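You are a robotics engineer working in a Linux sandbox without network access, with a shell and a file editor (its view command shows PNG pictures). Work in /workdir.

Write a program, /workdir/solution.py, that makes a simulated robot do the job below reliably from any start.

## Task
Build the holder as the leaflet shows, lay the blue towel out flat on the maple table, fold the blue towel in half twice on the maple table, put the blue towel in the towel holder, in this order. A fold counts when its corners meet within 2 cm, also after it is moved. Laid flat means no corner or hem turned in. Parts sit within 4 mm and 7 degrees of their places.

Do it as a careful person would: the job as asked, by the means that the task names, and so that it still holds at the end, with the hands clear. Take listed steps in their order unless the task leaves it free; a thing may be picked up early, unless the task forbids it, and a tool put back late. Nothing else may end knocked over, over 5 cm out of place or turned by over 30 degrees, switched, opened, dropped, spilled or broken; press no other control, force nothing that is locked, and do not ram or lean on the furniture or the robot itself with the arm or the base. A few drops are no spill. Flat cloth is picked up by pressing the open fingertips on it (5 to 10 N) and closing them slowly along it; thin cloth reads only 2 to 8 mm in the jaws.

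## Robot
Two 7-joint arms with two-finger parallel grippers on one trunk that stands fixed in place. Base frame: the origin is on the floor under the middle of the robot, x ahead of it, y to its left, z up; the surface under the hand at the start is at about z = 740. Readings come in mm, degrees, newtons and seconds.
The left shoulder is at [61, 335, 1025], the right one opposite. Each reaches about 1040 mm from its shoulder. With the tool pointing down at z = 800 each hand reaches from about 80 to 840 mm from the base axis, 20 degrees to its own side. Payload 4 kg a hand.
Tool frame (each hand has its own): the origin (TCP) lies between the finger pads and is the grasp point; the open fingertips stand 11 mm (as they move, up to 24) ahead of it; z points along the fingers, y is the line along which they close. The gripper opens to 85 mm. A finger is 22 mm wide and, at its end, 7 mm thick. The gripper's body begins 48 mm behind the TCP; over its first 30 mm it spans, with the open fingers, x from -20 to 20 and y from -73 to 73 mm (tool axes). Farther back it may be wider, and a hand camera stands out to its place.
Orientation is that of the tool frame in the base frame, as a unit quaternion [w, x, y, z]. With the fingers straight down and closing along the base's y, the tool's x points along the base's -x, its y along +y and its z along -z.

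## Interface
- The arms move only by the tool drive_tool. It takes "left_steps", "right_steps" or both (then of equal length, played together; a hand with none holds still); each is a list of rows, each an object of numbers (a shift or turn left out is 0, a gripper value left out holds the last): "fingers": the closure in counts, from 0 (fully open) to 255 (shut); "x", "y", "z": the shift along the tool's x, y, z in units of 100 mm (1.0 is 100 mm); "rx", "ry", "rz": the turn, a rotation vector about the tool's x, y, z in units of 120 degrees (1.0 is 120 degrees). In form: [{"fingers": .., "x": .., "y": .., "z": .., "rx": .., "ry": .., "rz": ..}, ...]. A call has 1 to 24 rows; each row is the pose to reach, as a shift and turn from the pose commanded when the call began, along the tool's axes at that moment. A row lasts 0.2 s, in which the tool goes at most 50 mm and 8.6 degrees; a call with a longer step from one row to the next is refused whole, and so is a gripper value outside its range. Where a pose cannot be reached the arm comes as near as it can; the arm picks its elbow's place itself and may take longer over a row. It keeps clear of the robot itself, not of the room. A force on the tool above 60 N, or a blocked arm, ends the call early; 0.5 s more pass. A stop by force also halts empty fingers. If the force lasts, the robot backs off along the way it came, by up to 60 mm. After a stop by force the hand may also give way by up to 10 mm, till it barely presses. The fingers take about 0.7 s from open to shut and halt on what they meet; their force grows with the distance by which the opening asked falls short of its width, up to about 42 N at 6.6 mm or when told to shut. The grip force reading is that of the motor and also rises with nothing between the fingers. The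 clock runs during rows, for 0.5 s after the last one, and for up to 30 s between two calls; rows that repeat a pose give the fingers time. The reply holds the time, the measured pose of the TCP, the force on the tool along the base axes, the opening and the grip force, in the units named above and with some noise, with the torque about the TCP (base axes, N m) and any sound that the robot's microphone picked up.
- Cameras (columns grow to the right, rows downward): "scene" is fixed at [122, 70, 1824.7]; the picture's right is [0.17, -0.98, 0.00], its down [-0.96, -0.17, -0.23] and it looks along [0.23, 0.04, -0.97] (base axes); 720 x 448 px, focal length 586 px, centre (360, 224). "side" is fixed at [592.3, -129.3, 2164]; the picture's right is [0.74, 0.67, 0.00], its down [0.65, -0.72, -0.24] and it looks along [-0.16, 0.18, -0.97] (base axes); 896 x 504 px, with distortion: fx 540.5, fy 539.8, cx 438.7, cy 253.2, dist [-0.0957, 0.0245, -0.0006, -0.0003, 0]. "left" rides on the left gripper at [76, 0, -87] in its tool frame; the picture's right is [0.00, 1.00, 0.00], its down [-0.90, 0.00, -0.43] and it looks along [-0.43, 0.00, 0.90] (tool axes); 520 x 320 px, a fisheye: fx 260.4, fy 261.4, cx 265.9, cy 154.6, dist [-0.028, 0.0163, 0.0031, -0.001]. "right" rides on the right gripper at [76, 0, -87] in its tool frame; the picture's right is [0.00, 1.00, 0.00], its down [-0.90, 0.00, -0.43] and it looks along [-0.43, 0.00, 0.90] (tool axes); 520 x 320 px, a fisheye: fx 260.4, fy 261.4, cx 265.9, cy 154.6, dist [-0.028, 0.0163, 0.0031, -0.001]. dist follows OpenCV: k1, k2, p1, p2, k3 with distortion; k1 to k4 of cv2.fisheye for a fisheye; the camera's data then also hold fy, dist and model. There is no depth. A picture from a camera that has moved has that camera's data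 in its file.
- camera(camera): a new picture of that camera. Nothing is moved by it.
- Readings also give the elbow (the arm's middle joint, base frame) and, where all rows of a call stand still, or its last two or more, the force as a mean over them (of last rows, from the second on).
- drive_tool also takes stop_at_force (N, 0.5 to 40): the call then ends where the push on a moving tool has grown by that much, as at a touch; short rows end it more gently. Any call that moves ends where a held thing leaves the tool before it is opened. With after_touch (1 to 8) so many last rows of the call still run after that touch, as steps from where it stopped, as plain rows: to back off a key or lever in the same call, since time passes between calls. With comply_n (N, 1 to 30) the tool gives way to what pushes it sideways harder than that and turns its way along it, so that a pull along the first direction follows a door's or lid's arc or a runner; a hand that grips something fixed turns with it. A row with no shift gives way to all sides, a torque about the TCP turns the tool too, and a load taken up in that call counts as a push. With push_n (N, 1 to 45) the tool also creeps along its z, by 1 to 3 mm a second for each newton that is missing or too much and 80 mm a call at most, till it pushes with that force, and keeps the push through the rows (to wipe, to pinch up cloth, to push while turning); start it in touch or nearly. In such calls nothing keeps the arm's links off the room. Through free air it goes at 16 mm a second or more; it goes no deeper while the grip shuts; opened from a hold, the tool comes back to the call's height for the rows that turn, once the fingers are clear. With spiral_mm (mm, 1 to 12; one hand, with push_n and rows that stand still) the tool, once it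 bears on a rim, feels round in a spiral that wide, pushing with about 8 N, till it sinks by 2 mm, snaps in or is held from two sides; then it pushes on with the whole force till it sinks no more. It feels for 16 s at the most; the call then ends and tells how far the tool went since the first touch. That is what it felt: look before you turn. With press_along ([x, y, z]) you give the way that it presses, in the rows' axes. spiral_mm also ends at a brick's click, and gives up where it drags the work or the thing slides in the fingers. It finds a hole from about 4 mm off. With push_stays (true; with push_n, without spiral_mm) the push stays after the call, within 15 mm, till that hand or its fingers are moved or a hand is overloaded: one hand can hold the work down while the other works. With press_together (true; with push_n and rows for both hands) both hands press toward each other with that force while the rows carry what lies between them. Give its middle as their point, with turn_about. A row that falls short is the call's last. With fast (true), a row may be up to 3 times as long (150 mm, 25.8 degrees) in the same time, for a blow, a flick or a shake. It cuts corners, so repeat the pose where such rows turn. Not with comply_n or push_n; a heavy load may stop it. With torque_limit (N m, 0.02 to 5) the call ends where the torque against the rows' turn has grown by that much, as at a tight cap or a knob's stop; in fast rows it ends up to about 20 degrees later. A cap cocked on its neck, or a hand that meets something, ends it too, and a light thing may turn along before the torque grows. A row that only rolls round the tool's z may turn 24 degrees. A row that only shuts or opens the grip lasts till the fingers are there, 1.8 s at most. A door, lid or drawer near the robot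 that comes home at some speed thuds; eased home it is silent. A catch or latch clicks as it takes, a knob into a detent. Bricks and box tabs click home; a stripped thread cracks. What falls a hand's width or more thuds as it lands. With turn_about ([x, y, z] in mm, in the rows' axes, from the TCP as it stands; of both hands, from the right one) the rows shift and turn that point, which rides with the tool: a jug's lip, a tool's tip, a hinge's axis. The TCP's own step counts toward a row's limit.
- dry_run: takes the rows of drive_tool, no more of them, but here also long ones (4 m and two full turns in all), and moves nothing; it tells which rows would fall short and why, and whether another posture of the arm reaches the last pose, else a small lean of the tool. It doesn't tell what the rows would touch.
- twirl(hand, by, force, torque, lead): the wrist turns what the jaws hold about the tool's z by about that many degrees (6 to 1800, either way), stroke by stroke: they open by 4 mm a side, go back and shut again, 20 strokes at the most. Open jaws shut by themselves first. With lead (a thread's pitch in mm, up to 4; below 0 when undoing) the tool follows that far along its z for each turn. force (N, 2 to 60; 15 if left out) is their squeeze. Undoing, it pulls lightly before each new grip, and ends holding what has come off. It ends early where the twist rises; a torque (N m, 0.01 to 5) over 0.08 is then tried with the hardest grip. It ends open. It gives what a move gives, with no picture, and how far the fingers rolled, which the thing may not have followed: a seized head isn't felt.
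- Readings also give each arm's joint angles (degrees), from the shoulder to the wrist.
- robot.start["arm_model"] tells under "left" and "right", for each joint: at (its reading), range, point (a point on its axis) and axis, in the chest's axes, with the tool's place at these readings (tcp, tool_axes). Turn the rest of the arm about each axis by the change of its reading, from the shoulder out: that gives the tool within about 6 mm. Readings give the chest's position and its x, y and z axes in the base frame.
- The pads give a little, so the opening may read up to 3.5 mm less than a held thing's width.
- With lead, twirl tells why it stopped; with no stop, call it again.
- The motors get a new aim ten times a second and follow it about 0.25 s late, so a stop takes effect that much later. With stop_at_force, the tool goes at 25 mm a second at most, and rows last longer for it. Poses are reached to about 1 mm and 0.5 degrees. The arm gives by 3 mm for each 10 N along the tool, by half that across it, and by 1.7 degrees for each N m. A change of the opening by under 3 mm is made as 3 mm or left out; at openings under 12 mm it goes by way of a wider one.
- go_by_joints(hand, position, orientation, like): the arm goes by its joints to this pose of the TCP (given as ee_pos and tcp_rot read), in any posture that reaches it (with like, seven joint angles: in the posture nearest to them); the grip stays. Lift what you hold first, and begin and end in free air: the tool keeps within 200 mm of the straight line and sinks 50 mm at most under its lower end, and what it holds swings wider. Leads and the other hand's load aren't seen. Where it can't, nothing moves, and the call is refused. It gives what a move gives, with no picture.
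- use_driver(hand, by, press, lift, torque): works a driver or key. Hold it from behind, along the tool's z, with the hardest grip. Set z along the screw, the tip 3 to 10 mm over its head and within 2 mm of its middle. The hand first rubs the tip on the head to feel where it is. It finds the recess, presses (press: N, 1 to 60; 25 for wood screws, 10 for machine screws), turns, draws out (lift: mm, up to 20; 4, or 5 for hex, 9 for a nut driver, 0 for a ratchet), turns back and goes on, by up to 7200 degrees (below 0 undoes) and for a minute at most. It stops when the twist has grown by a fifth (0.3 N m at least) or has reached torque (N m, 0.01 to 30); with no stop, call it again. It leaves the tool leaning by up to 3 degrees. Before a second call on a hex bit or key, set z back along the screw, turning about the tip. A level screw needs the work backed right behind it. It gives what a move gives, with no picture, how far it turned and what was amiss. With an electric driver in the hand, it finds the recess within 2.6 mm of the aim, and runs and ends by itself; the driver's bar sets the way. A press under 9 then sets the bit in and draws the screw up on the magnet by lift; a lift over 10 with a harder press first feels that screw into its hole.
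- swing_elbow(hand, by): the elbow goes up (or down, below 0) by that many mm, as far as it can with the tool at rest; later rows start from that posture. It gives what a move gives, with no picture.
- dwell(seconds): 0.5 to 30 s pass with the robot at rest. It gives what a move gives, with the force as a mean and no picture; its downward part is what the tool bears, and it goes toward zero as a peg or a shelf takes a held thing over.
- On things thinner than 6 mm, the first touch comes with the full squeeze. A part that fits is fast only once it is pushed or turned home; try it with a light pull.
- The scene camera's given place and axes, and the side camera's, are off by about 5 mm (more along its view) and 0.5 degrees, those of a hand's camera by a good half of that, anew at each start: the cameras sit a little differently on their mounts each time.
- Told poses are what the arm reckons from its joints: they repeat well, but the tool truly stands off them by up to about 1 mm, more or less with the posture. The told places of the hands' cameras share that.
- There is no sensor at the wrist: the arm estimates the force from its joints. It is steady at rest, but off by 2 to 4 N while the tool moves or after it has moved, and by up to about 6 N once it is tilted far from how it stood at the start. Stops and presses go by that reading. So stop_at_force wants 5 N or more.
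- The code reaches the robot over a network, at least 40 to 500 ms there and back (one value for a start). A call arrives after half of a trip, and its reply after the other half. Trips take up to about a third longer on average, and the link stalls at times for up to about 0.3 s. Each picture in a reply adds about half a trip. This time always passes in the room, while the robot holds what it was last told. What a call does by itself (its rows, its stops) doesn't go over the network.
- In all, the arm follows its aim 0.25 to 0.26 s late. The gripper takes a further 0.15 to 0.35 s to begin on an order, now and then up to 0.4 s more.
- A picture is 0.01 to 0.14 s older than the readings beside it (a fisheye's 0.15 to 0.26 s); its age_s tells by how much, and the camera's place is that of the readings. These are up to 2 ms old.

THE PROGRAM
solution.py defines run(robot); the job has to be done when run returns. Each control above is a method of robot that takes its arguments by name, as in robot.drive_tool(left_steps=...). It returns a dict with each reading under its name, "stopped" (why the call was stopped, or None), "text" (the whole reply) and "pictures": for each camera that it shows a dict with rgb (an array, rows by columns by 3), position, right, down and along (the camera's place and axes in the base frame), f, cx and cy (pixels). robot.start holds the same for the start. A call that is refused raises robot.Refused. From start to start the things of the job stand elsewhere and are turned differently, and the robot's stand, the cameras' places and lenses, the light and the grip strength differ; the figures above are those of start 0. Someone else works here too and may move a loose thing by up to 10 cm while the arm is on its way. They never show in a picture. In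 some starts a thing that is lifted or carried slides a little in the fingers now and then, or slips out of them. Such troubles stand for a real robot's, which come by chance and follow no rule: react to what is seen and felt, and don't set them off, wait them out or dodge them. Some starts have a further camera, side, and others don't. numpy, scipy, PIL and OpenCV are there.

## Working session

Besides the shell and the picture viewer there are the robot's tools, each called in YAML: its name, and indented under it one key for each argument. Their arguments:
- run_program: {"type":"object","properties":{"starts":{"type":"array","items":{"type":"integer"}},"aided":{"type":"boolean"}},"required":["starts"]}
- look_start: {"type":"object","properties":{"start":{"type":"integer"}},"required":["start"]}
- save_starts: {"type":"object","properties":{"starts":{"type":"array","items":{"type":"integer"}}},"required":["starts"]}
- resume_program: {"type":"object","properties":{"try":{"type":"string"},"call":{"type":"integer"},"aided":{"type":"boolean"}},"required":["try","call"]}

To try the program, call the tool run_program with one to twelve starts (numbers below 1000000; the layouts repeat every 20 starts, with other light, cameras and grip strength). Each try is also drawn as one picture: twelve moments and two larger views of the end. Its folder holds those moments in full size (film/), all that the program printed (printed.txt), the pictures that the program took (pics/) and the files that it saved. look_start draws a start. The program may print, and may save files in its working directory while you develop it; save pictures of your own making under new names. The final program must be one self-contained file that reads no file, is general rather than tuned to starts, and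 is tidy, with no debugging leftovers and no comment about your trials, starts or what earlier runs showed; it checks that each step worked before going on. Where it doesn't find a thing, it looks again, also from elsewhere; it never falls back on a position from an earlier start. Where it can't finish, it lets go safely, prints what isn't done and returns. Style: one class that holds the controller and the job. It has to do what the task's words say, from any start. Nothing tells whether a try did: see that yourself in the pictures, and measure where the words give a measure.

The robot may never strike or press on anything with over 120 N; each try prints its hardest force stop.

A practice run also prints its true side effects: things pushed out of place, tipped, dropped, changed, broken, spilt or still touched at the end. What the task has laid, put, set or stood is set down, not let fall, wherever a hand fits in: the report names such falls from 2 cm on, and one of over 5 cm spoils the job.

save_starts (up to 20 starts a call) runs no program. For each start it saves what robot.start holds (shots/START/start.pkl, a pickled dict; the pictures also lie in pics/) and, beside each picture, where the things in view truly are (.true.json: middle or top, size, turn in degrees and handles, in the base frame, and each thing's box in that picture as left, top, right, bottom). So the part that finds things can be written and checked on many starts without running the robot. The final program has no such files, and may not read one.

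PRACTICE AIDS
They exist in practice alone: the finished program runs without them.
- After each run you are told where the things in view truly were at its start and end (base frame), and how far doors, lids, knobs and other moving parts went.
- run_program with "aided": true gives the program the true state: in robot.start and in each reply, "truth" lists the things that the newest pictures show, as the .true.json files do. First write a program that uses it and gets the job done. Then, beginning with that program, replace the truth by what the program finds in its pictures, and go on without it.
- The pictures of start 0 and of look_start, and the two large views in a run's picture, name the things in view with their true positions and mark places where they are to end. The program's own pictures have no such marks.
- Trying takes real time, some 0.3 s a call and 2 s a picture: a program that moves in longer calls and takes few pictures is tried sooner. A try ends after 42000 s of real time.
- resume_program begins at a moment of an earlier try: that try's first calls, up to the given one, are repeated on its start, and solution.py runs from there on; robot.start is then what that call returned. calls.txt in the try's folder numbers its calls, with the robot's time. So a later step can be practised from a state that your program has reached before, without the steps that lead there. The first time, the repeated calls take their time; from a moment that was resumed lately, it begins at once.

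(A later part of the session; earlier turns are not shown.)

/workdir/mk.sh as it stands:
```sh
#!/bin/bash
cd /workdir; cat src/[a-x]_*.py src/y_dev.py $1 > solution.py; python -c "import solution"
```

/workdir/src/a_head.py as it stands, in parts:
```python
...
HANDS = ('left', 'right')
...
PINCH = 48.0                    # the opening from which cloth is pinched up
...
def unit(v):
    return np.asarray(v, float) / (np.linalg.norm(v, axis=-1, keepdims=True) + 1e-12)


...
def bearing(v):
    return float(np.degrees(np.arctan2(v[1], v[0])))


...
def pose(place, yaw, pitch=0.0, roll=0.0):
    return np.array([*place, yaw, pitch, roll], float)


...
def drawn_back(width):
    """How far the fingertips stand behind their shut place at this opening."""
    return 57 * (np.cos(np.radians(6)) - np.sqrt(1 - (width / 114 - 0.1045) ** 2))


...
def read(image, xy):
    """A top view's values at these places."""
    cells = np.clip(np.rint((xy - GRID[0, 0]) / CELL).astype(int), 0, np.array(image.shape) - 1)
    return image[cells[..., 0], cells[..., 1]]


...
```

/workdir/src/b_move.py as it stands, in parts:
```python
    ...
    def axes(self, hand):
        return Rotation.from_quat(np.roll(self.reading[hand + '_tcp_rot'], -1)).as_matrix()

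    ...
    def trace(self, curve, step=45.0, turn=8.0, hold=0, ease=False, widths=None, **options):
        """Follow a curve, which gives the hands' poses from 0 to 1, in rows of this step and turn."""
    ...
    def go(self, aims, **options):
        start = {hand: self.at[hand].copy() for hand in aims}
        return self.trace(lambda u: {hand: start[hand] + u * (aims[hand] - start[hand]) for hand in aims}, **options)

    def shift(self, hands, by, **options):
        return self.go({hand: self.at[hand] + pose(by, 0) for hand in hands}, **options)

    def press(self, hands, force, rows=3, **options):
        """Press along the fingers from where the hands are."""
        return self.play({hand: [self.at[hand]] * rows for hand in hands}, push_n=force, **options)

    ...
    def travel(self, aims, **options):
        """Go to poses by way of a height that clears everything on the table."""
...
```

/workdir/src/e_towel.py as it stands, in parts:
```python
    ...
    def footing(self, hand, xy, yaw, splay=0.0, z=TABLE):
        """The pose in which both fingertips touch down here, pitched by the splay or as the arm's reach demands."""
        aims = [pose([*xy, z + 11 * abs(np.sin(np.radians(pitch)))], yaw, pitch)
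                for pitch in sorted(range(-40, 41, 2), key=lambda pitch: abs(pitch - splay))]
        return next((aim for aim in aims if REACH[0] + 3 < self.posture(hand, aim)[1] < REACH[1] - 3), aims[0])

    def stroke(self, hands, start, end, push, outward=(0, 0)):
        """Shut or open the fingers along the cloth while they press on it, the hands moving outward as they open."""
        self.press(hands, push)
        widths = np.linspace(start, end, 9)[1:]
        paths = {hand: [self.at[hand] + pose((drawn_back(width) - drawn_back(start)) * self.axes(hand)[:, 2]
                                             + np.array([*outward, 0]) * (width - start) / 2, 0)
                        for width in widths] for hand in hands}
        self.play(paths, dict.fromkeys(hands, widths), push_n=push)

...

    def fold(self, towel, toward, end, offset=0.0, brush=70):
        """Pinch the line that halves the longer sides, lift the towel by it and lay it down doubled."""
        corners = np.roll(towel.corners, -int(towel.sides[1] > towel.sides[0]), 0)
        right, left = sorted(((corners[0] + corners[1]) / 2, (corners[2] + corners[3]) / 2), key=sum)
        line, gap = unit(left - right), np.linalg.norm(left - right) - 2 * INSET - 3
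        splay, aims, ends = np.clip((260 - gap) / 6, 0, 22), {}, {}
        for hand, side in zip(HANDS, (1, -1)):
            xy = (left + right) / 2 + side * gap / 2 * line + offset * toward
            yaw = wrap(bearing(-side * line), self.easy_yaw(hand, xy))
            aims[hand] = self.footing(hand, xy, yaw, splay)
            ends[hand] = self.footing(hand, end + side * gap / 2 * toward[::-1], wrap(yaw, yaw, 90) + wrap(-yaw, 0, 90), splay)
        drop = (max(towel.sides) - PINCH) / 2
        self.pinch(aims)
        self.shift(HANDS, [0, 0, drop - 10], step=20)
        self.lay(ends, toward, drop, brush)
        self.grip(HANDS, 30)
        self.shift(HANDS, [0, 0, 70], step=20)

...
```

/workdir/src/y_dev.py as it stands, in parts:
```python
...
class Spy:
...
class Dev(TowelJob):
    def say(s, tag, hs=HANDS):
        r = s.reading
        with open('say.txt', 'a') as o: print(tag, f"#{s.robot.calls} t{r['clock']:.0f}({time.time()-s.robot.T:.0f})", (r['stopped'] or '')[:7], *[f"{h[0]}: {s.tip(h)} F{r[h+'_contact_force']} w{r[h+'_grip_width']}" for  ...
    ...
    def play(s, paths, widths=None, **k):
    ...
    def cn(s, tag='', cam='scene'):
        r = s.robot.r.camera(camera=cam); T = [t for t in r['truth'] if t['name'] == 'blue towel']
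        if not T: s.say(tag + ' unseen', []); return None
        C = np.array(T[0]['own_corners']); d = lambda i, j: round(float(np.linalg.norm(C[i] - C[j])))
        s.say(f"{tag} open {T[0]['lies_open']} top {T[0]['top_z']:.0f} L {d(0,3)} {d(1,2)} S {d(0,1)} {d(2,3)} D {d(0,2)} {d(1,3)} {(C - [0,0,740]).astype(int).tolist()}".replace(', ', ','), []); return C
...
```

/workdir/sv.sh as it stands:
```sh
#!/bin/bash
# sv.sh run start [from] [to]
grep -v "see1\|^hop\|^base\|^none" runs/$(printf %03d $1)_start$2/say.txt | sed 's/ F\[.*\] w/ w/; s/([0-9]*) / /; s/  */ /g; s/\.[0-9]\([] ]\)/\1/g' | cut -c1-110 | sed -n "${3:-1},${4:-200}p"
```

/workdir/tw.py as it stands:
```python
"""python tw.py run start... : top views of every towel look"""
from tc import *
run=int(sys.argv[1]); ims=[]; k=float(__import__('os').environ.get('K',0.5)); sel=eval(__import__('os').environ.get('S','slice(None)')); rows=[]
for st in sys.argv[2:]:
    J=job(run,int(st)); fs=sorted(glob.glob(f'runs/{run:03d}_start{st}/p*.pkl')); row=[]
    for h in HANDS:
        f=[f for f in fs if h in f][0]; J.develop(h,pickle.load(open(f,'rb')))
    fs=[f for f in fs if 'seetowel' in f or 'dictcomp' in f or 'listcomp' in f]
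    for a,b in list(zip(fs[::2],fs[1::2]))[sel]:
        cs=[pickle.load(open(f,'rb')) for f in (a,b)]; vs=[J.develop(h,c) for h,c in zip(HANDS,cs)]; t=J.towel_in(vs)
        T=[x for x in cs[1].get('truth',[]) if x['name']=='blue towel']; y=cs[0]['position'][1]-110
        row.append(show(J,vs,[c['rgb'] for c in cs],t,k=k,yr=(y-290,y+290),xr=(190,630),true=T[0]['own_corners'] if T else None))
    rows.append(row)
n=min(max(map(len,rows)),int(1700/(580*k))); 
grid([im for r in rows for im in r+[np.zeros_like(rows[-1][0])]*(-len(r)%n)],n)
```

```bash
cd /workdir && for f in e8.py e11.py e12.py e13.py; do echo "## $f"; cat $f; done; for r in 013 014 015 016; do echo "## $r"; tail -n 12 runs/${r}_start0/solution.py | cut -c1-260; cat runs/${r}_start0/printed.txt | cut -c1-200 | head -20; done
```

```text
## e8.py
def run(robot):
    b = Cloth(robot)
    g=150
    assert b.carry([410,-50,1135],180,g,20,step=25,ease=True,hold=4); b.say('start'); b.snap('side'); b.tw()
    assert b.carry([410,335,755],180,g,12,step=26); b.say('laid'); b.snap('side'); b.tw()
    b.unpinch(HANDS,54,{'left':(-1,0),'right':(1,0)})
    b.look()
## e11.py
def run(robot):
    b = Cloth1(robot)
    b.snap('left'); b.snap('right'); b.tw()
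    q={h:b.at[h].copy() for h in HANDS}
    b.go({h:q[h]+[190,0,0,0,0,0] for h in HANDS},step=25,ease=True,hold=5); b.snap('left'); b.snap('right'); b.tw()
    b.go({h:q[h]+[190,0,0,0,-60,0] for h in HANDS},step=25,ease=True,hold=5); b.snap('left'); b.snap('side'); b.tw()
    b.go({h:q[h]+[190,0,0,0,0,0] for h in HANDS},step=25,ease=True,hold=5); b.snap('left'); b.snap('right'); b.tw()
## e12.py
def run(robot):
    b = Cloth1(robot)
    cen,ang,g=b.pair(); w=48
    b.stretch(300,force=5); cen,ang,g=b.pair(); g-=4
    b.carry([225,150,1005],90,g,step=25); b.snap('side'); b.tw()
    b.carry([360,150,950],90,g,step=22); b.snap('side'); b.tw()
    b.carry([545,150,765],90,g,step=22); b.say('laid'); b.snap('side'); b.tw()
    b.carry([555,150,752],90,g,step=15); b.say('laid')
    b.unpinch(HANDS,w+6,{'left':(0,1),'right':(0,-1)})
    b.look()
## e13.py
def run(robot):
    b = Cloth1(robot)
    b.snap('side'); C=b.tw()[:,:2]
    b.go({'left':pose([300,270,800],-90,0)},widths={'left':85}); b.snap('left')
    b.go({'left':pose([400,300,860],-90,0)})
    a,c=(C[2]+C[3])/2,(C[0]+C[1])/2
    w=48; u=unit(a-c)
    b.pinch({'left':b.grasp_pose('left',a-u*12,-u,yaw=bearing(u)-180),'right':b.grasp_pose('right',c+u*12,u,yaw=bearing(u)-180)},w)
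    cen,ang,g=b.pair(); print(cen,ang,g)
    b.carry([cen[0],cen[1],890],ang,g,step=20); b.say('up')
    assert min(b.width(h) for h in HANDS)>1
    b.carry([260,150,890],90,g,step=25,ease=True,hold=3); b.snap('left'); b.tw()
    b.carry([260,150,875],90,g,step=25)
    b.carry([350,150,840],90,g,step=20); b.snap('side'); b.tw()
    b.carry([450,150,750],90,g,step=20); b.say('laid'); b.snap('side'); b.tw()
    b.play({h:[b.at[h]]*2 for h in HANDS},{h:30 for h in HANDS}); b.say('open')
    b.shift(HANDS,[0,0,70],step=20)
    b.look()
## 013
    w=40
    u=unit(a-c); n=np.array([-u[1],u[0]])  # inward (-x)
    ga=a-u*(w/2+9)+n*12; gc=c+u*(w/2+9)+n*12
    b.pinch({'left':b.grasp_pose('left',ga,n),'right':b.grasp_pose('right',gc,n)},w)
    cen,ang,g=b.pair(); print(cen,ang,g)
    b.carry([cen[0]-100,cen[1],900],ang,g,step=25); b.say('up')
    b.carry([240,150,1050],90,g,step=25,ease=True); b.say('up')
    g=b.stretch(400); b.snap('side'); b.tw()
    b.carry([240,150,1035],90,g-8,step=25,hold=4)
    b.carry([505,150,755],90,g-8,step=22); b.say('laid'); b.snap('side'); b.tw()
    b.unpinch(HANDS,w,{'left':(0,1),'right':(0,-1)})
    b.look()
   towel {'top_z': 767.0, 'own_corners': [[529.0, -37.0, 741.0], [358.0, -4.0, 741.0], [325.0, 343.0, 741.0], [548.0, 342.0, 741.0]], 'lies_open': 0.78}
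  press t 53.3 (10)  l: [534.6, 313.3, 740.1] F[-2.5, -1.4, 9.6] w40.3 r: [519.1, -7.8, 739.8] F[0.4, -1.1, 8.3] w40.0
  shut t 60.4 (51)  l: [535.0, 309.2, 741.8] F[-0.3, -5.5, 7.6] w5.9 r: [519.3, -2.8, 741.8] F[2.1, 5.8, 6.2] w6.3
[527.164707   153.17071791 739.70206261] 87.11077928391337 312.3679632079124
up t 62.7 (63)  l: [433.7, 309.4, 898.2] F[-0.2, -8.2, -0.3] w2.2 r: [418.0, -1.9, 898.2] F[0.5, 7.1, -1.7] w6.3
up t 65.8 (77)  l: [240.9, 306.8, 1049.6] F[-0.7, -7.9, -2.8] w2.2 r: [240.8, -4.5, 1051.0] F[2.2, 7.2, 0.4] w6.3
stretch 311 t 67.1 (84) stopped in row 3 (le l: [240.3, 306.4, 1049.5] F[0.7, -5.8, -0.4] w2.2 r: [239.6, -4.2, 1050.0] F[1.0, 7.1, 0.1] w5.9
   towel {'top_z': 1062.0, 'own_corners': [[253.0, 3.0, 1033.0], [237.0, -18.0, 811.0], [207.0, 359.0, 829.0], [252.0, 305.0, 1029.0]], 'lies_open': 0.18}
laid t 73.3 (113)  l: [504.9, 306.9, 755.0] F[-1.4, -8.0, 0.4] w2.2 r: [505.3, -0.4, 756.5] F[0.2, 5.8, 0.8] w2.2
   towel {'top_z': 770.0, 'own_corners': [[519.0, -8.0, 741.0], [261.0, -15.0, 741.0], [290.0, 359.0, 751.0], [516.0, 321.0, 741.0]], 'lies_open': 0.85}
  press t 75.8 (125)  l: [505.5, 302.4, 744.4] F[-0.1, -2.9, 5.4] w2.2 r: [505.6, -2.2, 745.2] F[1.7, 3.5, 5.6] w2.2
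  open t 77.7 (133)  l: [505.8, 322.0, 739.8] F[-0.1, -4.1, 7.2] w41.1 r: [504.9, -22.4, 739.9] F[1.1, 2.0, 3.9] w40.0
   towel {'top_z': 772.0, 'own_corners': [[527.0, -41.0, 741.0], [260.0, -15.0, 741.0], [290.0, 359.0, 751.0], [515.0, 338.0, 741.0]], 'lies_open': 0.88}
## 014
    u=unit(a-c); n=np.array([-u[1],u[0]])  # inward (-x)
    ga=a-u*(w/2+9)+n*12; gc=c+u*(w/2+9)+n*12
    b.pinch({'left':b.grasp_pose('left',ga,n),'right':b.grasp_pose('right',gc,n)},w,slide={'left':-u,'right':u})
    cen,ang,g=b.pair(); print(cen,ang,g)
    b.carry([cen[0]-100,cen[1],900],ang,g,step=25); b.say('up')
    b.carry([210,150,1050],90,g,step=25,ease=True,hold=5); b.say('up')
    b.snap('side'); b.tw()
    b.carry([210,150,1010],90,g,step=25); b.snap('side'); b.tw()
    b.carry([470,150,775],90,g,step=22); b.say('laid'); b.snap('side'); b.tw()
    b.carry([525,150,755],90,g,step=15); b.say('laid'); b.snap('side'); b.tw()
    b.unpinch(HANDS,w,{'left':(0,1),'right':(0,-1)})
    b.look()
   towel {'top_z': 767.0, 'own_corners': [[529.0, -37.0, 741.0], [358.0, -4.0, 741.0], [325.0, 343.0, 741.0], [548.0, 342.0, 741.0]], 'lies_open': 0.78}
  press t 53.3 (11)  l: [535.4, 317.2, 741.1] F[-1.6, -2.2, 8.3] w30.0 r: [519.6, -12.6, 741.1] F[-0.3, -1.1, 7.0] w30.0
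  shut t 55.0 (18)  l: [536.1, 304.2, 741.9] F[0.8, -0.3, 7.5] w1.5 r: [521.6, 1.5, 741.3] F[0.7, -1.3, 6.8] w0.0
[528.89718255 152.84549662 739.50033577] 87.25726410484648 303.0537681070769
up t 57.3 (25)  l: [433.6, 303.5, 898.8] F[-0.3, -0.1, -0.1] w0.0 r: [419.9, 2.4, 897.2] F[1.9, -0.8, 0.4] w0.0
up t 61.6 (32)  l: [211.1, 301.5, 1049.5] F[0.5, 1.4, -1.8] w0.0 r: [209.4, -0.6, 1049.3] F[1.1, 0.0, -0.1] w0.0
   towel {'top_z': 764.0, 'own_corners': [[527.0, -34.0, 741.0], [360.0, -3.0, 741.0], [326.0, 341.0, 743.0], [552.0, 336.0, 744.0]], 'lies_open': 0.78}
   towel {'top_z': 764.0, 'own_corners': [[527.0, -34.0, 741.0], [360.0, -3.0, 741.0], [326.0, 341.0, 743.0], [552.0, 336.0, 744.0]], 'lies_open': 0.78}
laid t 67.2 (46)  l: [471.7, 300.9, 774.2] F[-0.2, 0.6, -0.7] w0.0 r: [470.9, -1.4, 775.0] F[0.6, 0.3, 0.5] w0.0
   towel {'top_z': 764.0, 'own_corners': [[527.0, -34.0, 741.0], [360.0, -3.0, 741.0], [326.0, 341.0, 743.0], [552.0, 336.0, 744.0]], 'lies_open': 0.78}
laid t 68.9 (52)  l: [524.4, 301.0, 755.7] F[-0.3, 0.5, -1.7] w0.0 r: [526.0, -1.9, 755.7] F[0.4, -0.1, 1.2] w0.0
   towel {'top_z': 764.0, 'own_corners': [[527.0, -34.0, 741.0], [360.0, -3.0, 741.0], [326.0, 341.0, 743.0], [552.0, 336.0, 744.0]], 'lies_open': 0.78}
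  press t 71.3 (63)  l: [524.8, 301.1, 741.5] F[0.2, -0.2, 2.9] w0.0 r: [525.6, -1.2, 741.8] F[0.0, 0.2, 0.7] w0.0
  open t 73.0 (72)  l: [524.7, 315.5, 741.4] F[0.3, -4.3, 3.6] w30.0 r: [525.7, -17.2, 741.5] F[0.1, -0.1, 0.5] w30.3
   towel {'top_z': 765.0, 'own_corners': [[527.0, -41.0, 741.0], [360.0, -4.0, 741.0], [326.0, 341.0, 741.0], [551.0, 353.0, 743.0]], 'lies_open': 0.8}
## 015
    ga=a-u*(w/2+9)+n*12; gc=c+u*(w/2+9)+n*12
    b.pinch({'left':b.grasp_pose('left',ga,n),'right':b.grasp_pose('right',gc,n)},w,slide={'left':-u,'right':u})
    cen,ang,g=b.pair(); print(cen,ang,g)
    b.carry([cen[0]-100,cen[1],900],ang,g,step=25); b.say('up')
    assert min(b.width(h) for h in HANDS)>1
    b.carry([210,150,1050],90,g,step=25,ease=True,hold=5); b.say('up')
    b.snap('side'); b.tw()
    b.carry([210,150,1010],90,g,step=25); b.snap('side'); b.tw()
    b.carry([470,150,775],90,g,step=22); b.say('laid'); b.snap('side'); b.tw()
    b.carry([525,150,755],90,g,step=15); b.say('laid'); b.snap('side'); b.tw()
    b.unpinch(HANDS,w,{'left':(0,1),'right':(0,-1)})
    b.look()
   towel {'top_z': 767.0, 'own_corners': [[529.0, -37.0, 741.0], [358.0, -4.0, 741.0], [325.0, 343.0, 741.0], [548.0, 342.0, 741.0]], 'lies_open': 0.78}
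  press t 53.3 (13)  l: [535.2, 308.2, 738.8] F[-2.6, -0.6, 9.6] w48.1 r: [519.3, -3.3, 738.7] F[1.4, -0.6, 6.9] w48.5
  shut t 55.6 (26)  l: [534.9, 285.8, 741.8] F[-0.6, 0.9, 8.3] w3.0 r: [521.0, 19.8, 741.5] F[-0.1, -2.8, 6.8] w2.2
[527.9705416  152.82086568 739.55033577] 87.01874224532321 266.313708703605
up t 57.9 (40)  l: [433.1, 285.7, 898.4] F[-0.6, -2.4, -1.1] w3.0 r: [418.8, 20.5, 897.7] F[0.3, -0.1, -0.2] w2.2
up t 62.1 (66)  l: [210.7, 283.5, 1049.7] F[-1.2, 0.5, -1.0] w3.0 r: [210.1, 17.3, 1049.2] F[0.1, -0.1, 0.0] w2.2
   towel {'top_z': 1065.0, 'own_corners': [[221.0, 14.0, 1032.0], [202.0, -23.0, 838.0], [174.0, 342.0, 840.0], [221.0, 285.0, 1032.0]], 'lies_open': 0.24}
   towel {'top_z': 1025.0, 'own_corners': [[220.0, 14.0, 992.0], [193.0, -24.0, 797.0], [160.0, 342.0, 801.0], [221.0, 284.0, 992.0]], 'lies_open': 0.24}
laid t 67.8 (108)  l: [470.8, 282.1, 773.8] F[-1.7, -0.2, 0.6] w3.0 r: [470.8, 16.6, 774.6] F[0.0, -0.2, 1.6] w2.2
   towel {'top_z': 790.0, 'own_corners': [[482.0, 14.0, 758.0], [286.0, -17.0, 742.0], [261.0, 342.0, 748.0], [481.0, 284.0, 757.0]], 'lies_open': 0.78}
laid t 69.6 (121)  l: [524.2, 283.2, 755.7] F[-1.4, -1.4, -0.9] w3.0 r: [526.6, 16.7, 755.1] F[-0.1, -1.4, -0.8] w2.2
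   towel {'top_z': 771.0, 'own_corners': [[537.0, 9.0, 741.0], [313.0, -3.0, 742.0], [269.0, 351.0, 749.0], [534.0, 292.0, 741.0]], 'lies_open': 0.87}
  press t 72.0 (135)  l: [525.2, 282.7, 741.9] F[-2.1, -2.3, 2.9] w3.0 r: [525.1, 16.8, 741.6] F[0.5, -1.1, 2.7] w2.2
  open t 74.3 (145)  l: [524.7, 307.0, 739.1] F[0.0, -2.3, 2.1] w48.8 r: [524.4, -7.1, 738.7] F[-0.1, 0.6, 2.8] w48.5
   towel {'top_z': 755.0, 'own_corners': [[535.0, -39.0, 741.0], [313.0, -3.0, 742.0], [267.0, 350.0, 750.0], [536.0, 334.0, 741.0]], 'lies_open': 0.96}
## 016
        s.play({h: [s.at[h]] * 3 for h in hs}, push_n=push); s.say('  press', hs)
        vs = np.linspace(w, 0, int(w / rate) + 1)[1:]
        s.play({h: [s.at[h] + at(h, v, 0) - at(h, w, 0) for v in vs] for h in hs}, {h: vs for h in hs}, push_n=push); s.say('  shut', hs)
    def look(s, y=150):
        s.go({'left':pose([330,y,980],-180,-20),'right':pose([400,-200,950],-150)},widths={h:85 for h in HANDS}); s.snap('left'); return s.tw()
def run(robot):
    b = Cloth1(robot)
    b.snap('left'); b.snap('right'); b.tw()
    q={h:b.at[h].copy() for h in HANDS}
    b.go({h:q[h]+[190,0,0,0,0,0] for h in HANDS},step=25,ease=True,hold=5); b.snap('left'); b.snap('right'); b.tw()
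    b.go({h:q[h]+[190,0,0,0,-60,0] for h in HANDS},step=25,ease=True,hold=5); b.snap('left'); b.snap('side'); b.tw()
    b.go({h:q[h]+[190,0,0,0,0,0] for h in HANDS},step=25,ease=True,hold=5); b.snap('left'); b.snap('right'); b.tw()
   towel {'top_z': 1065.0, 'own_corners': [[221.0, 14.0, 1032.0], [186.0, -25.0, 836.0], [163.0, 342.0, 840.0], [221.0, 285.0, 1032.0]], 'lies_open': 0.23}
   towel {'top_z': 1065.0, 'own_corners': [[411.0, 15.0, 1033.0], [389.0, -23.0, 838.0], [360.0, 342.0, 840.0], [411.0, 284.0, 1032.0]], 'lies_open': 0.23}
   towel {'top_z': 1066.0, 'own_corners': [[420.0, 14.0, 1051.0], [384.0, -17.0, 801.0], [370.0, 351.0, 816.0], [420.0, 286.0, 1046.0]], 'lies_open': 0.25}
   towel {'top_z': 1065.0, 'own_corners': [[410.0, 15.0, 1032.0], [381.0, -24.0, 836.0], [358.0, 343.0, 841.0], [411.0, 284.0, 1032.0]], 'lies_open': 0.24}
```

```bash
cd /workdir && K=0.55 python tw.py 34 1 22 35 13 8; ./sv.sh 34 1 | grep -v "^lay\|see" | head -30
```

```text
SEE p13 stray 39 sides [159. 242. 107. 221.] mid [383. 167.] | open 0.27 top 811 L 96 171 S 103 196 D 272 68 [
[468. 142.] 1.00 m23 l-150 s120 [458. 48.] 0.68 m23 l168 s78 #27 t47 
pinched #34 t65 l: [440 164 787] w85.2
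SEE p14 stray 33 sides [125. 334. 173. 197.] mid [392. 217.] | open 0 top 815 L 302 216 S 98 125 D 312 225 [[4
pinched #43 t90 l: [450 330. 799] w2.8
gap 366 #45 t96 l: [ 400 341 1019] w2.8
SEE p16 stray 18 sides [375. 182. 375. 278.] mid [424. 162.] | open 0.81 top 763 L 387 372 S 123 271 D 420 422
[556. 354.] 1.00 m23 l-90 s180 [536. -28.] 0.56 m23 l84 s174 #57 t116 
pinched #63 t134 l: [523 341 787] w1.9
gap 366 #65 t139 l: [ 400 343 1019] w1.9
SEE p18 stray 20 sides [258. 379. 282. 394.] mid [427. 164.] | open 0.97 top 756 L 389 377 S 236 274 D 472 448
[288. 358.] 1.00 m13 l-90 s-0 [558. -16.] 0.54 m13 l96 s-174 #77 t159 
pinched #83 t178 l: [320 346. 791. ] w2.8
gap 366 #85 t184 l: [ 399 342 1020. ] w2.8
SEE p20 stray 59 sides [444. 284. 132. 224.] mid [390. 173.] | open 0.52 top 779 L 384 354 S 200 265 D 418 207
[510. 260.] 1.00 m23 l-120 s150 [310. -62.] 0.77 m23 l54 s144 #97 t203 
pinched #103 t222 l: [475 266 789] w2.8
gap 366 #105 t227 l: [ 400 342. 1019] w2.8
SEE p22 stray 16 sides [229. 380. 243. 388.] mid [408. 163.] | open 0.84 top 766 L 392 374 S 179 206 D 452 404
FAILED RuntimeError('not flat') #117 t248 l: [ 456. 275 1055] w85.2
```

View /workdir/v/a.png

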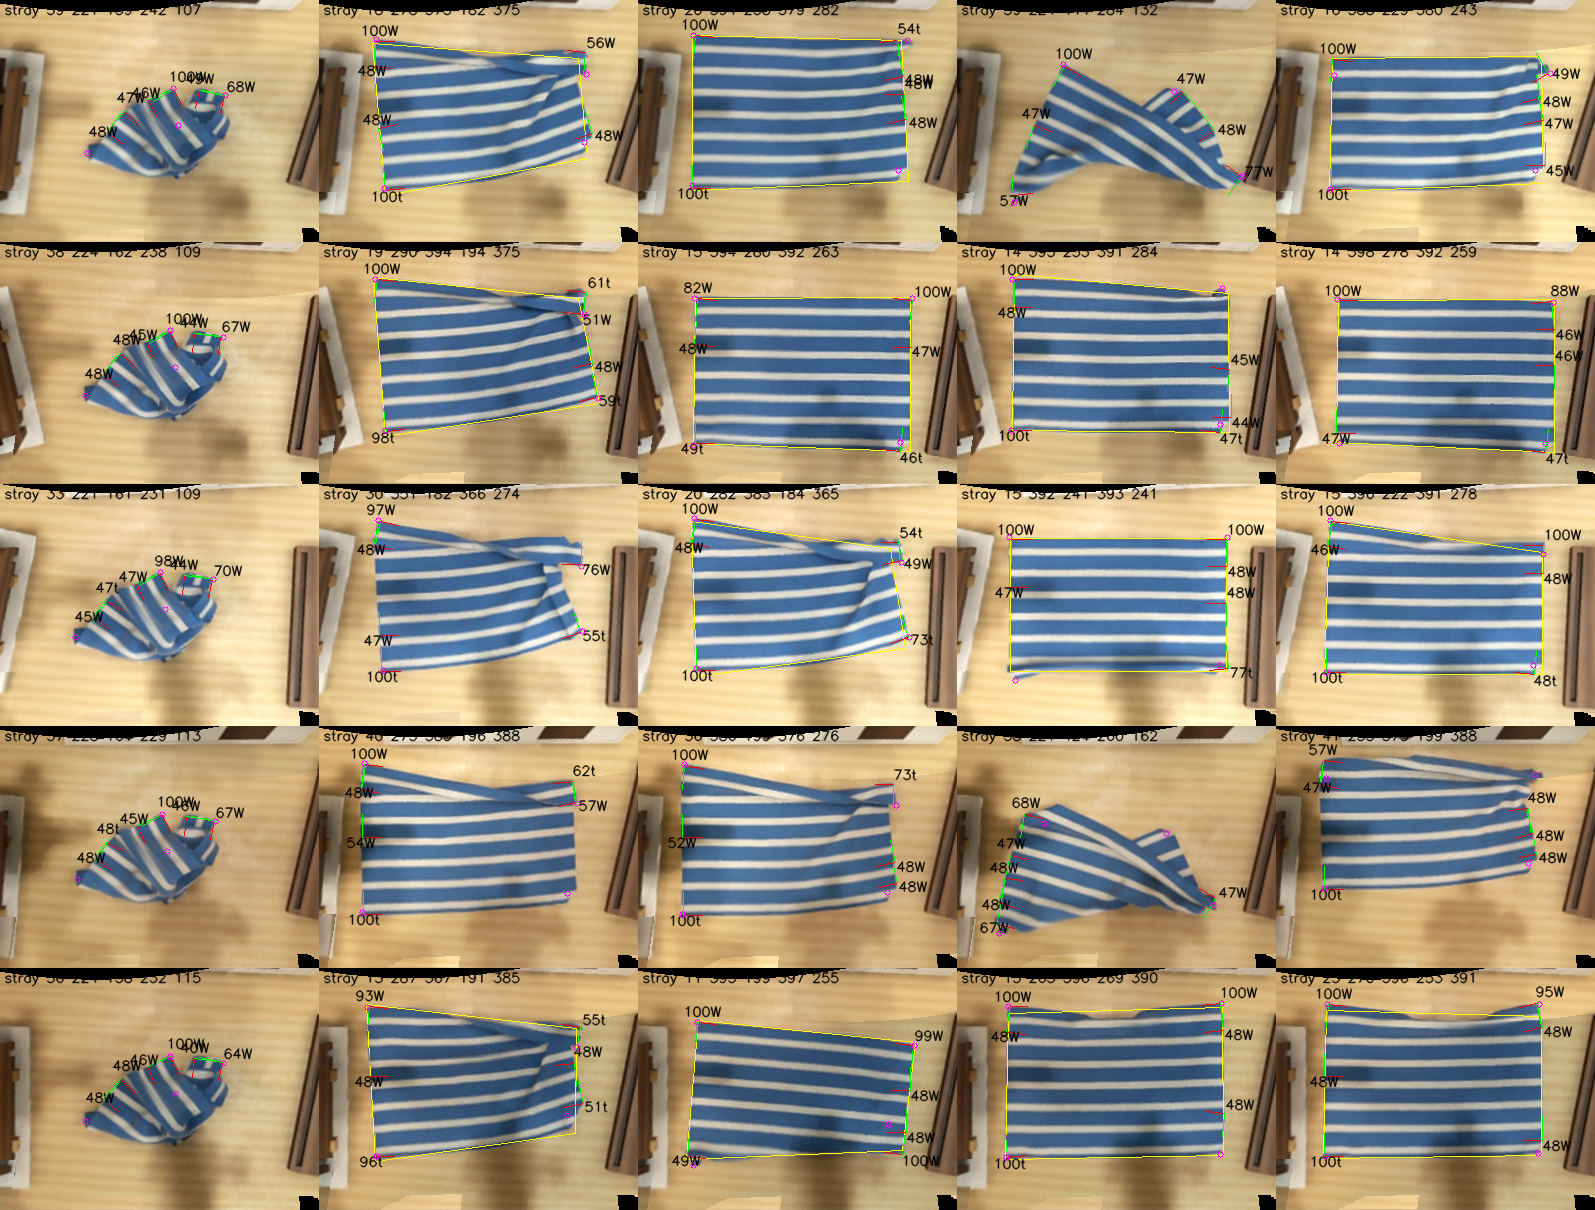

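```bash
cd /workdir && for s in 1 22 35 13 8; do echo "start $s"; grep "^SEE" runs/034_start$s/say.txt | sed 's/.*| //; s/#.*//' | sed -n 3,7p; done; cat tk.py; cat mock.py | head -60
```

```text
start 1
open 0.81 top 763 L 387 372 S 123 271 D 420 422 [[495,-29,1],[372,-25,1],[289,337,15],[559,353,1]] 
open 0.97 top 756 L 389 377 S 236 274 D 472 448 [[557,-33,2],[321,-18,1],[293,358,14],[567,356,1]] 
open 0.52 top 779 L 384 354 S 200 265 D 418 207 [[310,-64,1],[465,61,14],[263,351,1],[513,262,1]] 
open 0.84 top 766 L 392 374 S 179 206 D 452 404 [[497,-43,1],[320,-16,1],[287,357,6],[493,349,1]] 
start 22
open 0.85 top 769 L 386 393 S 154 275 D 420 459 [[499,-31,2],[347,-56,1],[288,332,13],[562,350,1]] 
open 1.0 top 753 L 397 376 S 262 268 D 479 457 [[528,-49,1],[267,-27,1],[261,349,1],[529,348,1]] 
open 0.96 top 760 L 381 380 S 246 275 D 462 460 [[546,-30,1],[300,-27,1],[288,353,3],[563,351,1]] 
open 0.98 top 752 L 393 375 S 256 263 D 467 460 [[521,-54,1],[265,-39,1],[264,336,1],[527,339,1]] 
start 35
open 0.76 top 769 L 378 370 S 118 272 D 408 422 [[481,-94,2],[363,-96,1],[292,267,14],[564,275,1]] 
open 0.82 top 771 L 386 392 S 138 274 D 420 449 [[488,-95,1],[351,-110,1],[295,278,14],[569,282,1]] 
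open 0.89 top 769 L 396 373 S 232 259 D 465 447 [[533,-108,1],[301,-94,1],[274,278,1],[533,288,1]] 
open 0.91 top 762 L 392 376 S 202 275 D 447 454 [[502,-102,1],[301,-85,1],[289,291,8],[564,285,1]] 
start 13
open 0.86 top 760 L 394 374 S 165 271 D 438 438 [[490,67,4],[326,85,1],[291,457,15],[562,454,1]] 
open 0.86 top 765 L 392 374 S 159 272 D 436 436 [[487,68,7],[329,84,1],[289,456,14],[561,453,1]] 
open 0.54 top 777 L 344 355 S 157 215 D 395 224 [[305,71,37],[435,156,13],[254,461,1],[453,379,1]] 
open 0.81 top 761 L 380 374 S 164 200 D 438 397 [[543,66,21],[381,80,1],[335,451,10],[535,446,4]] 
start 8
open 0.83 top 766 L 387 355 S 125 271 D 415 412 [[487,-69,3],[363,-51,1],[289,296,15],[559,311,1]] 
open 0.82 top 760 L 396 363 S 151 261 D 458 393 [[490,-101,1],[347,-54,9],[271,301,1],[532,293,1]] 
open 0.97 top 758 L 388 388 S 274 274 D 480 470 [[566,-79,1],[292,-76,1],[287,312,7],[561,309,1]] 
open 0.96 top 760 L 385 388 S 271 276 D 477 470 [[564,-76,1],[293,-75,1],[288,313,8],[564,309,1]] 
"""python tk.py run corner start... : close-ups of one true corner in every look"""
from tc import *
run=int(sys.argv[1]); k=int(sys.argv[2]); rows=[]
for st in sys.argv[3:]:
    J=job(run,int(st)); fs=sorted(glob.glob(f'runs/{run:03d}_start{st}/p*seetowel.pkl')); row=[]
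    for a,b in list(zip(fs[::2],fs[1::2]))[1:]:
        cs=[pickle.load(open(f,'rb')) for f in (a,b)]; vs=[J.develop(h,c) for h,c in zip(HANDS,cs)]
        P=[x for x in cs[1]['truth'] if x['name']=='blue towel'][0]['own_corners'][k]; i=int(P[0]>470)^1
        im=top(vs[i],cs[i]['rgb'][...,::-1].copy(),742,(P[0]-50,P[0]+50),(P[1]-50,P[1]+50),2); cv2.circle(im,(100,100),3,(255,0,255),1); cv2.putText(im,f'{st} z{P[2]-740:.0f}',(3,14),0,0.5,(0,0,0),1); row.append(im)
    rows.append(row)
n=max(map(len,rows)); n=n if n>4 else 2*n
grid([im for r in rows for im in r+[np.zeros_like(rows[0][0])]*(max(map(len,rows))-len(r))],n)
"""Kinematic stand-in for smoke tests: python mock.py layout [layout...]"""
import sys,os,pickle,json,glob,numpy as np,cv2,importlib.util,io,contextlib,traceback
from scipy.spatial.transform import Rotation as Ro
sp=importlib.util.spec_from_file_location('sol','/workdir/solution.py'); S=importlib.util.module_from_spec(sp); sp.loader.exec_module(S)
class Mock:
    class Refused(Exception): pass
    def __init__(s,n):
        st=pickle.load(open(f'/workdir/shots/{n}/start.pkl','rb')); T={}
        for f in glob.glob(f'/workdir/shots/{n}/**/*.true.json',recursive=True):
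            j=json.load(open(f))
            for t in (j if isinstance(j,list) else j['things']):
                if 'centre' in t: T[(t['name'],tuple(t['centre']))]=t
        s.T=list(T.values()); s.P={}
        for i,t in enumerate(s.T):
            sz={'towel holder':S.BASE,'side slat':S.SIDE,'cross slat':S.CROSS,'slat board':(290,140,12)}.get(t['name'])
            if sz: s.P[i]=S.standing(sz,t['centre'][:2],752 if sz[1]==10 else 740,t['yaw']+90)
            if t['name']=='towel holder': s.base=s.P[i]
        s.towel=S.standing((392,275,2),(390,[t for t in s.T if t['name']=='blue towel'][0]['centre'][1]),740,88)
        s.H={h:dict(p=np.array(st[h+'_ee_pos']),R=np.diag([-1.,1,-1]),w=85.,yaw=0.,held=None) for h in S.HANDS}
        for h in S.HANDS: s.H[h]['R']=S.frame(-180); s.H[h]['yaw']=-180.
        s.t=0; s.calls=0; s.pics=0; s.start=s.read(); s.start['truth']=s.truth()
    def truth(s):
        for i,p in s.P.items(): s.T[i]=dict(s.T[i],centre=p.middle.round().tolist(),yaw=p.yaw-90,tilt=0)
        return s.T
    def read(s,stopped=None):
        r={'stopped':stopped,'text':'','clock':s.t,'chest position':[0,0,1025]}
        for h,H in s.H.items():
            sh=np.array([61,335 if h=='left' else -335,1025]); w=H['p']-309*H['R'][:,2]; q=S.bearing(w-sh)-180-H['yaw']
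            far=np.linalg.norm(w-sh); lean=np.degrees(np.arccos((w-sh)[2]/far)-np.arccos(np.clip((421**2+far**2-314**2)/(842*far),-1,1)))
            if s.calls>3 and lean<3: print('   MOCK lean',h,round(lean),H['p'].round(),s.calls)
            if s.calls>3 and (abs(q)>178 or not 262<np.linalg.norm(w-sh)<712): print('   MOCK reach',h,round(q),round(np.linalg.norm(w-sh)),H['p'].round())
            r.update({h+'_ee_pos':H['p'].tolist(),h+'_tcp_rot':np.roll(Ro.from_matrix(H['R']).as_quat(),1).tolist(),h+'_grip_width':H['w'],h+'_contact_force':[0,0,0],h+'_elbow':sh.tolist(),h+'_joint angles':[0,20,0,0,0,0]+[q if h=='left' else -q]})
        return r
    def dwell(s,seconds): s.t+=seconds; return s.read()
    def drive_tool(s,stop_at_force=None,push_n=None,**k):
        stopped=None; s.calls+=1
        for h,H in s.H.items():
            rows=k.get(h+'_steps')
            if not rows: continue
            assert 1<=len(rows)<=24; p0,R0=H['p'].copy(),H['R'].copy()
            for r in rows:
                p=p0+R0@np.array([r['x'],r['y'],r['z']])*100; R=R0@Ro.from_rotvec(np.array([r['rx'],r['ry'],r['rz']])*120,degrees=True).as_matrix()
                if np.linalg.norm(p-H['p'])>50.01*(3 if k.get('fast') else 1) or S.angle_between(R,H['R'])>8.61*(3 if k.get('fast') else 1): raise s.Refused(f'step {np.linalg.norm(p-H["p"])} {S.angle_between(R,H["R"])}')
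                H['p'],H['R']=p,R; H['yaw']=S.wrap(Ro.from_matrix(R*[-1,1,-1]).as_euler('ZXY',degrees=True)[0],H['yaw']); tip=p+24*R[:,2]
                if 'fingers' in r:
                    H['w']=85*(1-r['fingers']/255)
                    if H['w']>11: H['held']=None
                    elif H['held'] is None:
                        for P in s.P.values():
                            if P.size[1]==10 and np.linalg.norm((P.middle-tip)[:2])<8 and tip[2]<815: H['held']=(P,tip[2]-P.middle[2]); H['rel']=R.T@P.axes
                    H['w']=10. if H['held'] else max(H['w'],2.5)
                if H['held']:
                    P,dz=H['held']; P.middle=tip-[0,0,dz]; P.axes=R@H['rel']; P.yaw=S.bearing(P.axes[:,0]); d=(P.middle-s.base.middle)@s.base.axes
                    if stop_at_force:
                        floor=(747 if np.hypot(d[0],abs(d[1])-98)<2 else 753 if abs(abs(d[1])-98)<2 else 759) if P.size==S.SIDE else (759 if np.hypot(d[0]-110,d[1])<2 else 783 if abs(d[0]-110)<2 else 807)
                        e=floor-(P.middle[2]-P.size[2]/2)
                        if e>0: H['p'][2]+=e; P.middle[2]+=e; stopped='force'; break
            if push_n: H['p'][2]+=742-(H['p']+24*H['R'][:,2])[2]
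        s.t+=0.2*max(len(k.get(h+'_steps',[])) for h in S.HANDS)+0.7
        return s.read(stopped)
```

```bash
cd /workdir && cp src/e_towel.py old/e_towel_034.py && python - <<'E'
import re
s=open('src/e_towel.py').read()
a=s.index('    def stroke('); b=s.index('    def fold(')
new='''    def stroke(self, outward, start, end, push):
        """Shut or open the fingers along the cloth while they press on it; only the outward one moves, if there is one."""
        self.press(outward, push)
        widths = np.linspace(start, end, 9)[1:]
        paths = {hand: [self.at[hand] + pose((drawn_back(width) - drawn_back(start)) * self.axes(hand)[:, 2]
                                             + np.append(way, 0) * (width - start) / 2, 0)
                        for width in widths] for hand, way in outward.items()}
        self.play(paths, dict.fromkeys(outward, widths), push_n=push)

    def pinch(self, aims, outward):
        """Pinch up a ridge of cloth with each of these hands."""
        self.travel({hand: aim + pose([0, 0, 45], 0) for hand, aim in aims.items()}, widths=dict.fromkeys(aims, PINCH))
        self.go(aims, step=8, stop_at_force=9)
        self.stroke({hand: outward[hand] for hand in aims}, PINCH, 0, 7)
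        self.held.update(dict.fromkeys(aims, 1.0))
        self.shift(aims, [0, 0, 50], step=12)
        self.say('pinched')

    def lay(self, ends, toward, drop, brush):
        """Bring the hanging towel down along a curve on which its lower hem trails over the table."""
        def curve(u):
            high = (1 + 25 / drop) * (1 - u)
            return {hand: end + pose([*(-(drop + brush) * high ** 2 * toward), drop * high + 12 * u], 0)
                    for hand, end in ends.items()}
        self.go(curve(0), step=22, ease=True, hold=3)
        self.trace(curve, step=20, ease=True)

    def unpinch(self, ends, outward):
        """Set the pinched ridge down and smooth it out toward the hem."""
        self.held = {}
        self.go(ends, step=8, stop_at_force=7)
        self.stroke(outward, 0, PINCH + 6, 4)
        self.shift(ends, [0, 0, 70], step=20)

'''
open('src/e_towel.py','w').write(s[:a]+new+s[b:])
E
grep -n "^SEE" runs/034_start22/say.txt | cut -c1-30,150-; cat runs/034_start22/mount.txt; sed -n 74,80p runs/034_start22/calls.txt | cut -c1-100
cat > e26.py <<'E'
def run(robot):
    J = Dev(Spy(robot)); C = J.cn('start')[:, :2]
    u = unit(C[3] - C[0]); n = np.array([-u[1], u[0]]); out = {'left': u, 'right': -u}
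    aims = {h: J.footing(h, c - 33 * out[h] + 12 * n, bearing(u) - 270) for h, c in zip(HANDS, (C[3], C[0]))}
    J.pinch(aims, out); mid = (C[3][1] + C[0][1]) / 2
    gap = np.linalg.norm(J.at['left'][:2] - J.at['right'][:2])
    P = lambda x, z, g: {h: pose([x, mid + sg * g / 2, z], -180) for h, sg in zip(HANDS, (1, -1))}
    J.go(P(450, 1030, gap), step=25, ease=True); J.cn('up')
    if not J.go(P(450, 1030, 300), step=4, stop_at_force=5): J.say('stopped')
    gap = J.at['left'][1] - J.at['right'][1] - 4; J.say(f'gap {gap:.0f}')
    drop, brush = 250, 60
    def curve(v): return P(555 - (drop + brush) * v ** 2, 752 + drop * v - 12 * v, gap)
    J.go(curve(1.1), step=22, ease=True, hold=4); J.cn('start')
    for v in (1.0, 0.94, 0.88, 0.82, 0.76, 0.68, 0.55, 0.4, 0.2, 0):
        J.go(curve(v), step=12); J.cn(f'v{v} {J.at["left"][[0,2]] - [0,740]}')
    J.unpinch(P(555, 740, gap), {'left': (0, 1), 'right': (0, -1)}); J.cn('end')
    print(open('say.txt').read())
E
./mk.sh e26.py
```

```text
1:SEE p13 stray 38 sides [162.70,141,1]] #27 t46(94) 
4:SEE p14 stray 22 sides [200.58,339,44]] #37 t73(222) 
11:SEE p16 stray 19 sides [3953],[562,350,1]] #57 t117(522) 
19:SEE p18 stray 15 sides [280,[529,348,1]] #77 t156(758) 
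27:SEE p20 stray 14 sides [253],[563,351,1]] #97 t195(966) 
35:SEE p22 stray 14 sides [278],[527,339,1]] #117 t239(1264) 
{'left': [-0.9317376575312228, -0.013907542873283607, 0.4704439323580794, 0.18088049601453693, 0.09265315285436124, 0.07608051601031039], 'right': [3.1296127772984046, 3.485352890010691, 2.3977982634195154, -0.16988395593706276, 0.15922412379954315, -0.20602106275696722]}74 152.7 s drive_tool
75 156.1 s drive_tool
76 156.2 s camera
77 156.3 s camera
78 159.4 s drive_tool
79 160.6 s drive_tool
80 163.0 s drive_tool
```

resume_program:
  try: "034_start22"
  call: 77
  aided: true

```text
start 22: the program ran to its end; ended at 201 s after 37 calls; force stops 0; side effects: none; picture: runs/039_start22/film.png
truly, at the start (base frame, mm): towel holder middle [371.0, -204.0, 749.0], turned -99.0 degrees; side slat middle [383.0, 508.0, 782.0], turned -76.0 degrees; side slat middle [392.0, 469.0, 782.0], turned -76.0 degrees; cross slat middle [402.0, 430.0, 786.0], turned -76.0 degrees; blue towel middle [382.0, 136.0, 761.0], its own corners [[458.0, 46.0, 741.0], [402.0, 133.0, 741.0], [352.0, 297.0, 741.0], [470.0, 141.0, 741.0]], 27% lying open; maple table top [585.0, 120.0, 740.0], turned -90.0 degrees; towel holder top [353.0, -201.0, 759.0], turned -99.0 degrees; slat board middle [392.0, 469.0, 754.0], turned -76.0 degrees; towel holder leaflet middle [717.0, 127.0, 873.0], turned -93.0 degrees
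truly, at the end (base frame, mm): towel holder middle [371.0, -204.0, 749.0], turned -99.0 degrees; side slat middle [383.0, 508.0, 782.0], turned -76.0 degrees; side slat middle [392.0, 469.0, 782.0], turned -76.0 degrees; cross slat middle [402.0, 430.0, 786.0], turned -76.0 degrees; blue towel middle [436.0, 151.0, 742.0], its own corners [[569.0, -47.0, 741.0], [316.0, -29.0, 741.0], [302.0, 349.0, 744.0], [570.0, 343.0, 741.0]], 98% lying open; maple table top [585.0, 120.0, 740.0], turned -90.0 degrees; towel holder top [353.0, -201.0, 759.0], turned -99.0 degrees; towel holder leaflet middle [717.0, 127.0, 873.0], turned -93.0 degrees; slat board middle [392.0, 469.0, 754.0], turned -76.0 degrees; faucet base middle [905.0, 120.0, 798.0], turned -90.0 degrees; filter base middle [894.0, 546.0, 772.0], turned -94.0 degrees
start open 1.0 top 753 L 397 376 S 262 268 D 479 457 [[528,-49,1],[267,-27,1],[261,349,1],[529,348,1]] #0 t156(1) 
pinched #6 t168(55)  l: [516.8 290.3 788. ] F[-0.8, 0.8, -1.7] w2.4 r: [516.4   8.2 787.4] F[-0.5, 1.5, -0.4] w2.4
up open 0.24 top 1046 L 307 367 S 195 211 D 394 391 [[461,1,274],[445,-25,81],[453,342,77],[456,308,285]] #7 t172(84) 
gap 296 #8 t173(93)  l: [ 450.4  300.  1030.1] F[-0.2, -1.6, -0.8] w2.4 r: [ 450.7    0.2 1030. ] F[-0.3, 1.4, 0.8] w2.4
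start open 0.23 top 1029 L 317 378 S 199 216 D 406 401 [[191,-3,258],[160,-29,63],[164,349,57],[186,314,269]] #9 t177(133) 
v1.0 [245. 250.] open 0.22 top 1005 L 318 381 S 197 217 D 411 400 [[257,-4,234],[232,-29,40],[225,352,32],[251,314,244]] #10 t179(152) 
v0.94 [281.1 235.7] open 0.23 top 991 L 317 379 S 199 217 D 408 400 [[292,-4,220],[259,-29,25],[261,350,19],[287,313,231]] #11 t181(167) 
v0.88 [314.9 221.4] open 0.29 top 977 L 316 351 S 197 218 D 399 386 [[326,-3,205],[296,-13,11],[283,338,3],[321,313,216]] #12 t183(180) 
v0.82 [346.6 207.2] open 0.36 top 962 L 318 356 S 190 214 D 398 387 [[358,-5,191],[290,-19,14],[284,337,1],[352,313,202]] #13 t184(193) 
v0.76 [375.9 192.9] open 0.45 top 948 L 318 357 S 190 213 D 397 388 [[387,-4,176],[291,-20,13],[284,337,1],[383,314,188]] #14 t185(206) 
v0.68 [411.7 173.8] open 0.54 top 929 L 317 366 S 201 216 D 401 398 [[423,-3,158],[300,-28,1],[283,338,1],[418,314,168]] #15 t187(221) 
v0.55 [461.2 142.9] open 0.65 top 898 L 317 378 S 210 230 D 418 402 [[473,-4,126],[306,-28,1],[285,349,3],[468,313,138]] #16 t189(236) 
v0.4 [505.4 107.2] open 0.77 top 863 L 317 377 S 220 239 D 423 408 [[516,-3,90],[316,-29,1],[297,348,4],[512,314,102]] #17 t190(251) 
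v0.2 [542.6  59.6] open 0.88 top 815 L 317 378 S 243 255 D 435 417 [[554,-4,42],[316,-29,1],[302,349,4],[549,313,54]] #18 t192(271) 
v0 [555.  12.] open 0.93 top 768 L 327 379 S 251 262 D 449 422 [[566,-13,1],[316,-29,1],[302,350,4],[561,314,7]] #19 t194(287) 
end open 0.98 top 750 L 390 378 S 254 268 D 478 450 [[569,-47,1],[316,-29,1],[302,349,4],[570,343,1]] #23 t201(334)
```

```bash
cd /workdir && sed -n 84,100p runs/039_start22/calls.txt | cut -c1-60 | tr '\n' ';'
cat > e27.py <<'E'
def run(robot):
    J = Dev(Spy(robot)); J.cn('start')
    home = {h: J.at[h].copy() for h in HANDS}
    def shake(v, n, tag):
        J.play({h: [home[h] + pose(np.array(v) * k, 0) for k in n] for h in HANDS}, fast=True); J.cn(tag)
        J.play({h: [home[h]] * 6 for h in HANDS}); J.cn(tag + ' rest')
    J.play({h: [home[h]] * 20 for h in HANDS}); J.cn('wait')
    shake([0, 0, 60], [1, 0, 1, 0, 1, 0], 'z60')
    shake([60, 0, 0], [1, 0, 1, 0, 1, 0], 'x60')
    shake([50, 0, 0], [1, 1, -1, -1, 1, 1, 0, 0], 'x100 slow')
    print(open('say.txt').read())
E
./mk.sh e27.py
```

```text
84 168.5 s drive_tool;85 171.7 s drive_tool;86 171.8 s camera;87 172.8 s drive_tool;88 177.2 s drive_tool;89 177.3 s camera;90 179.3 s drive_tool;91 179.4 s camera;92 181.0 s drive_tool;93 181.1 s camera;94 182.6 s drive_tool;95 182.6 s camera;96 184.0 s drive_tool;97 184.1 s camera;98 185.4 s drive_tool;99 185.5 s camera;100 186.9 s drive_tool;
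```

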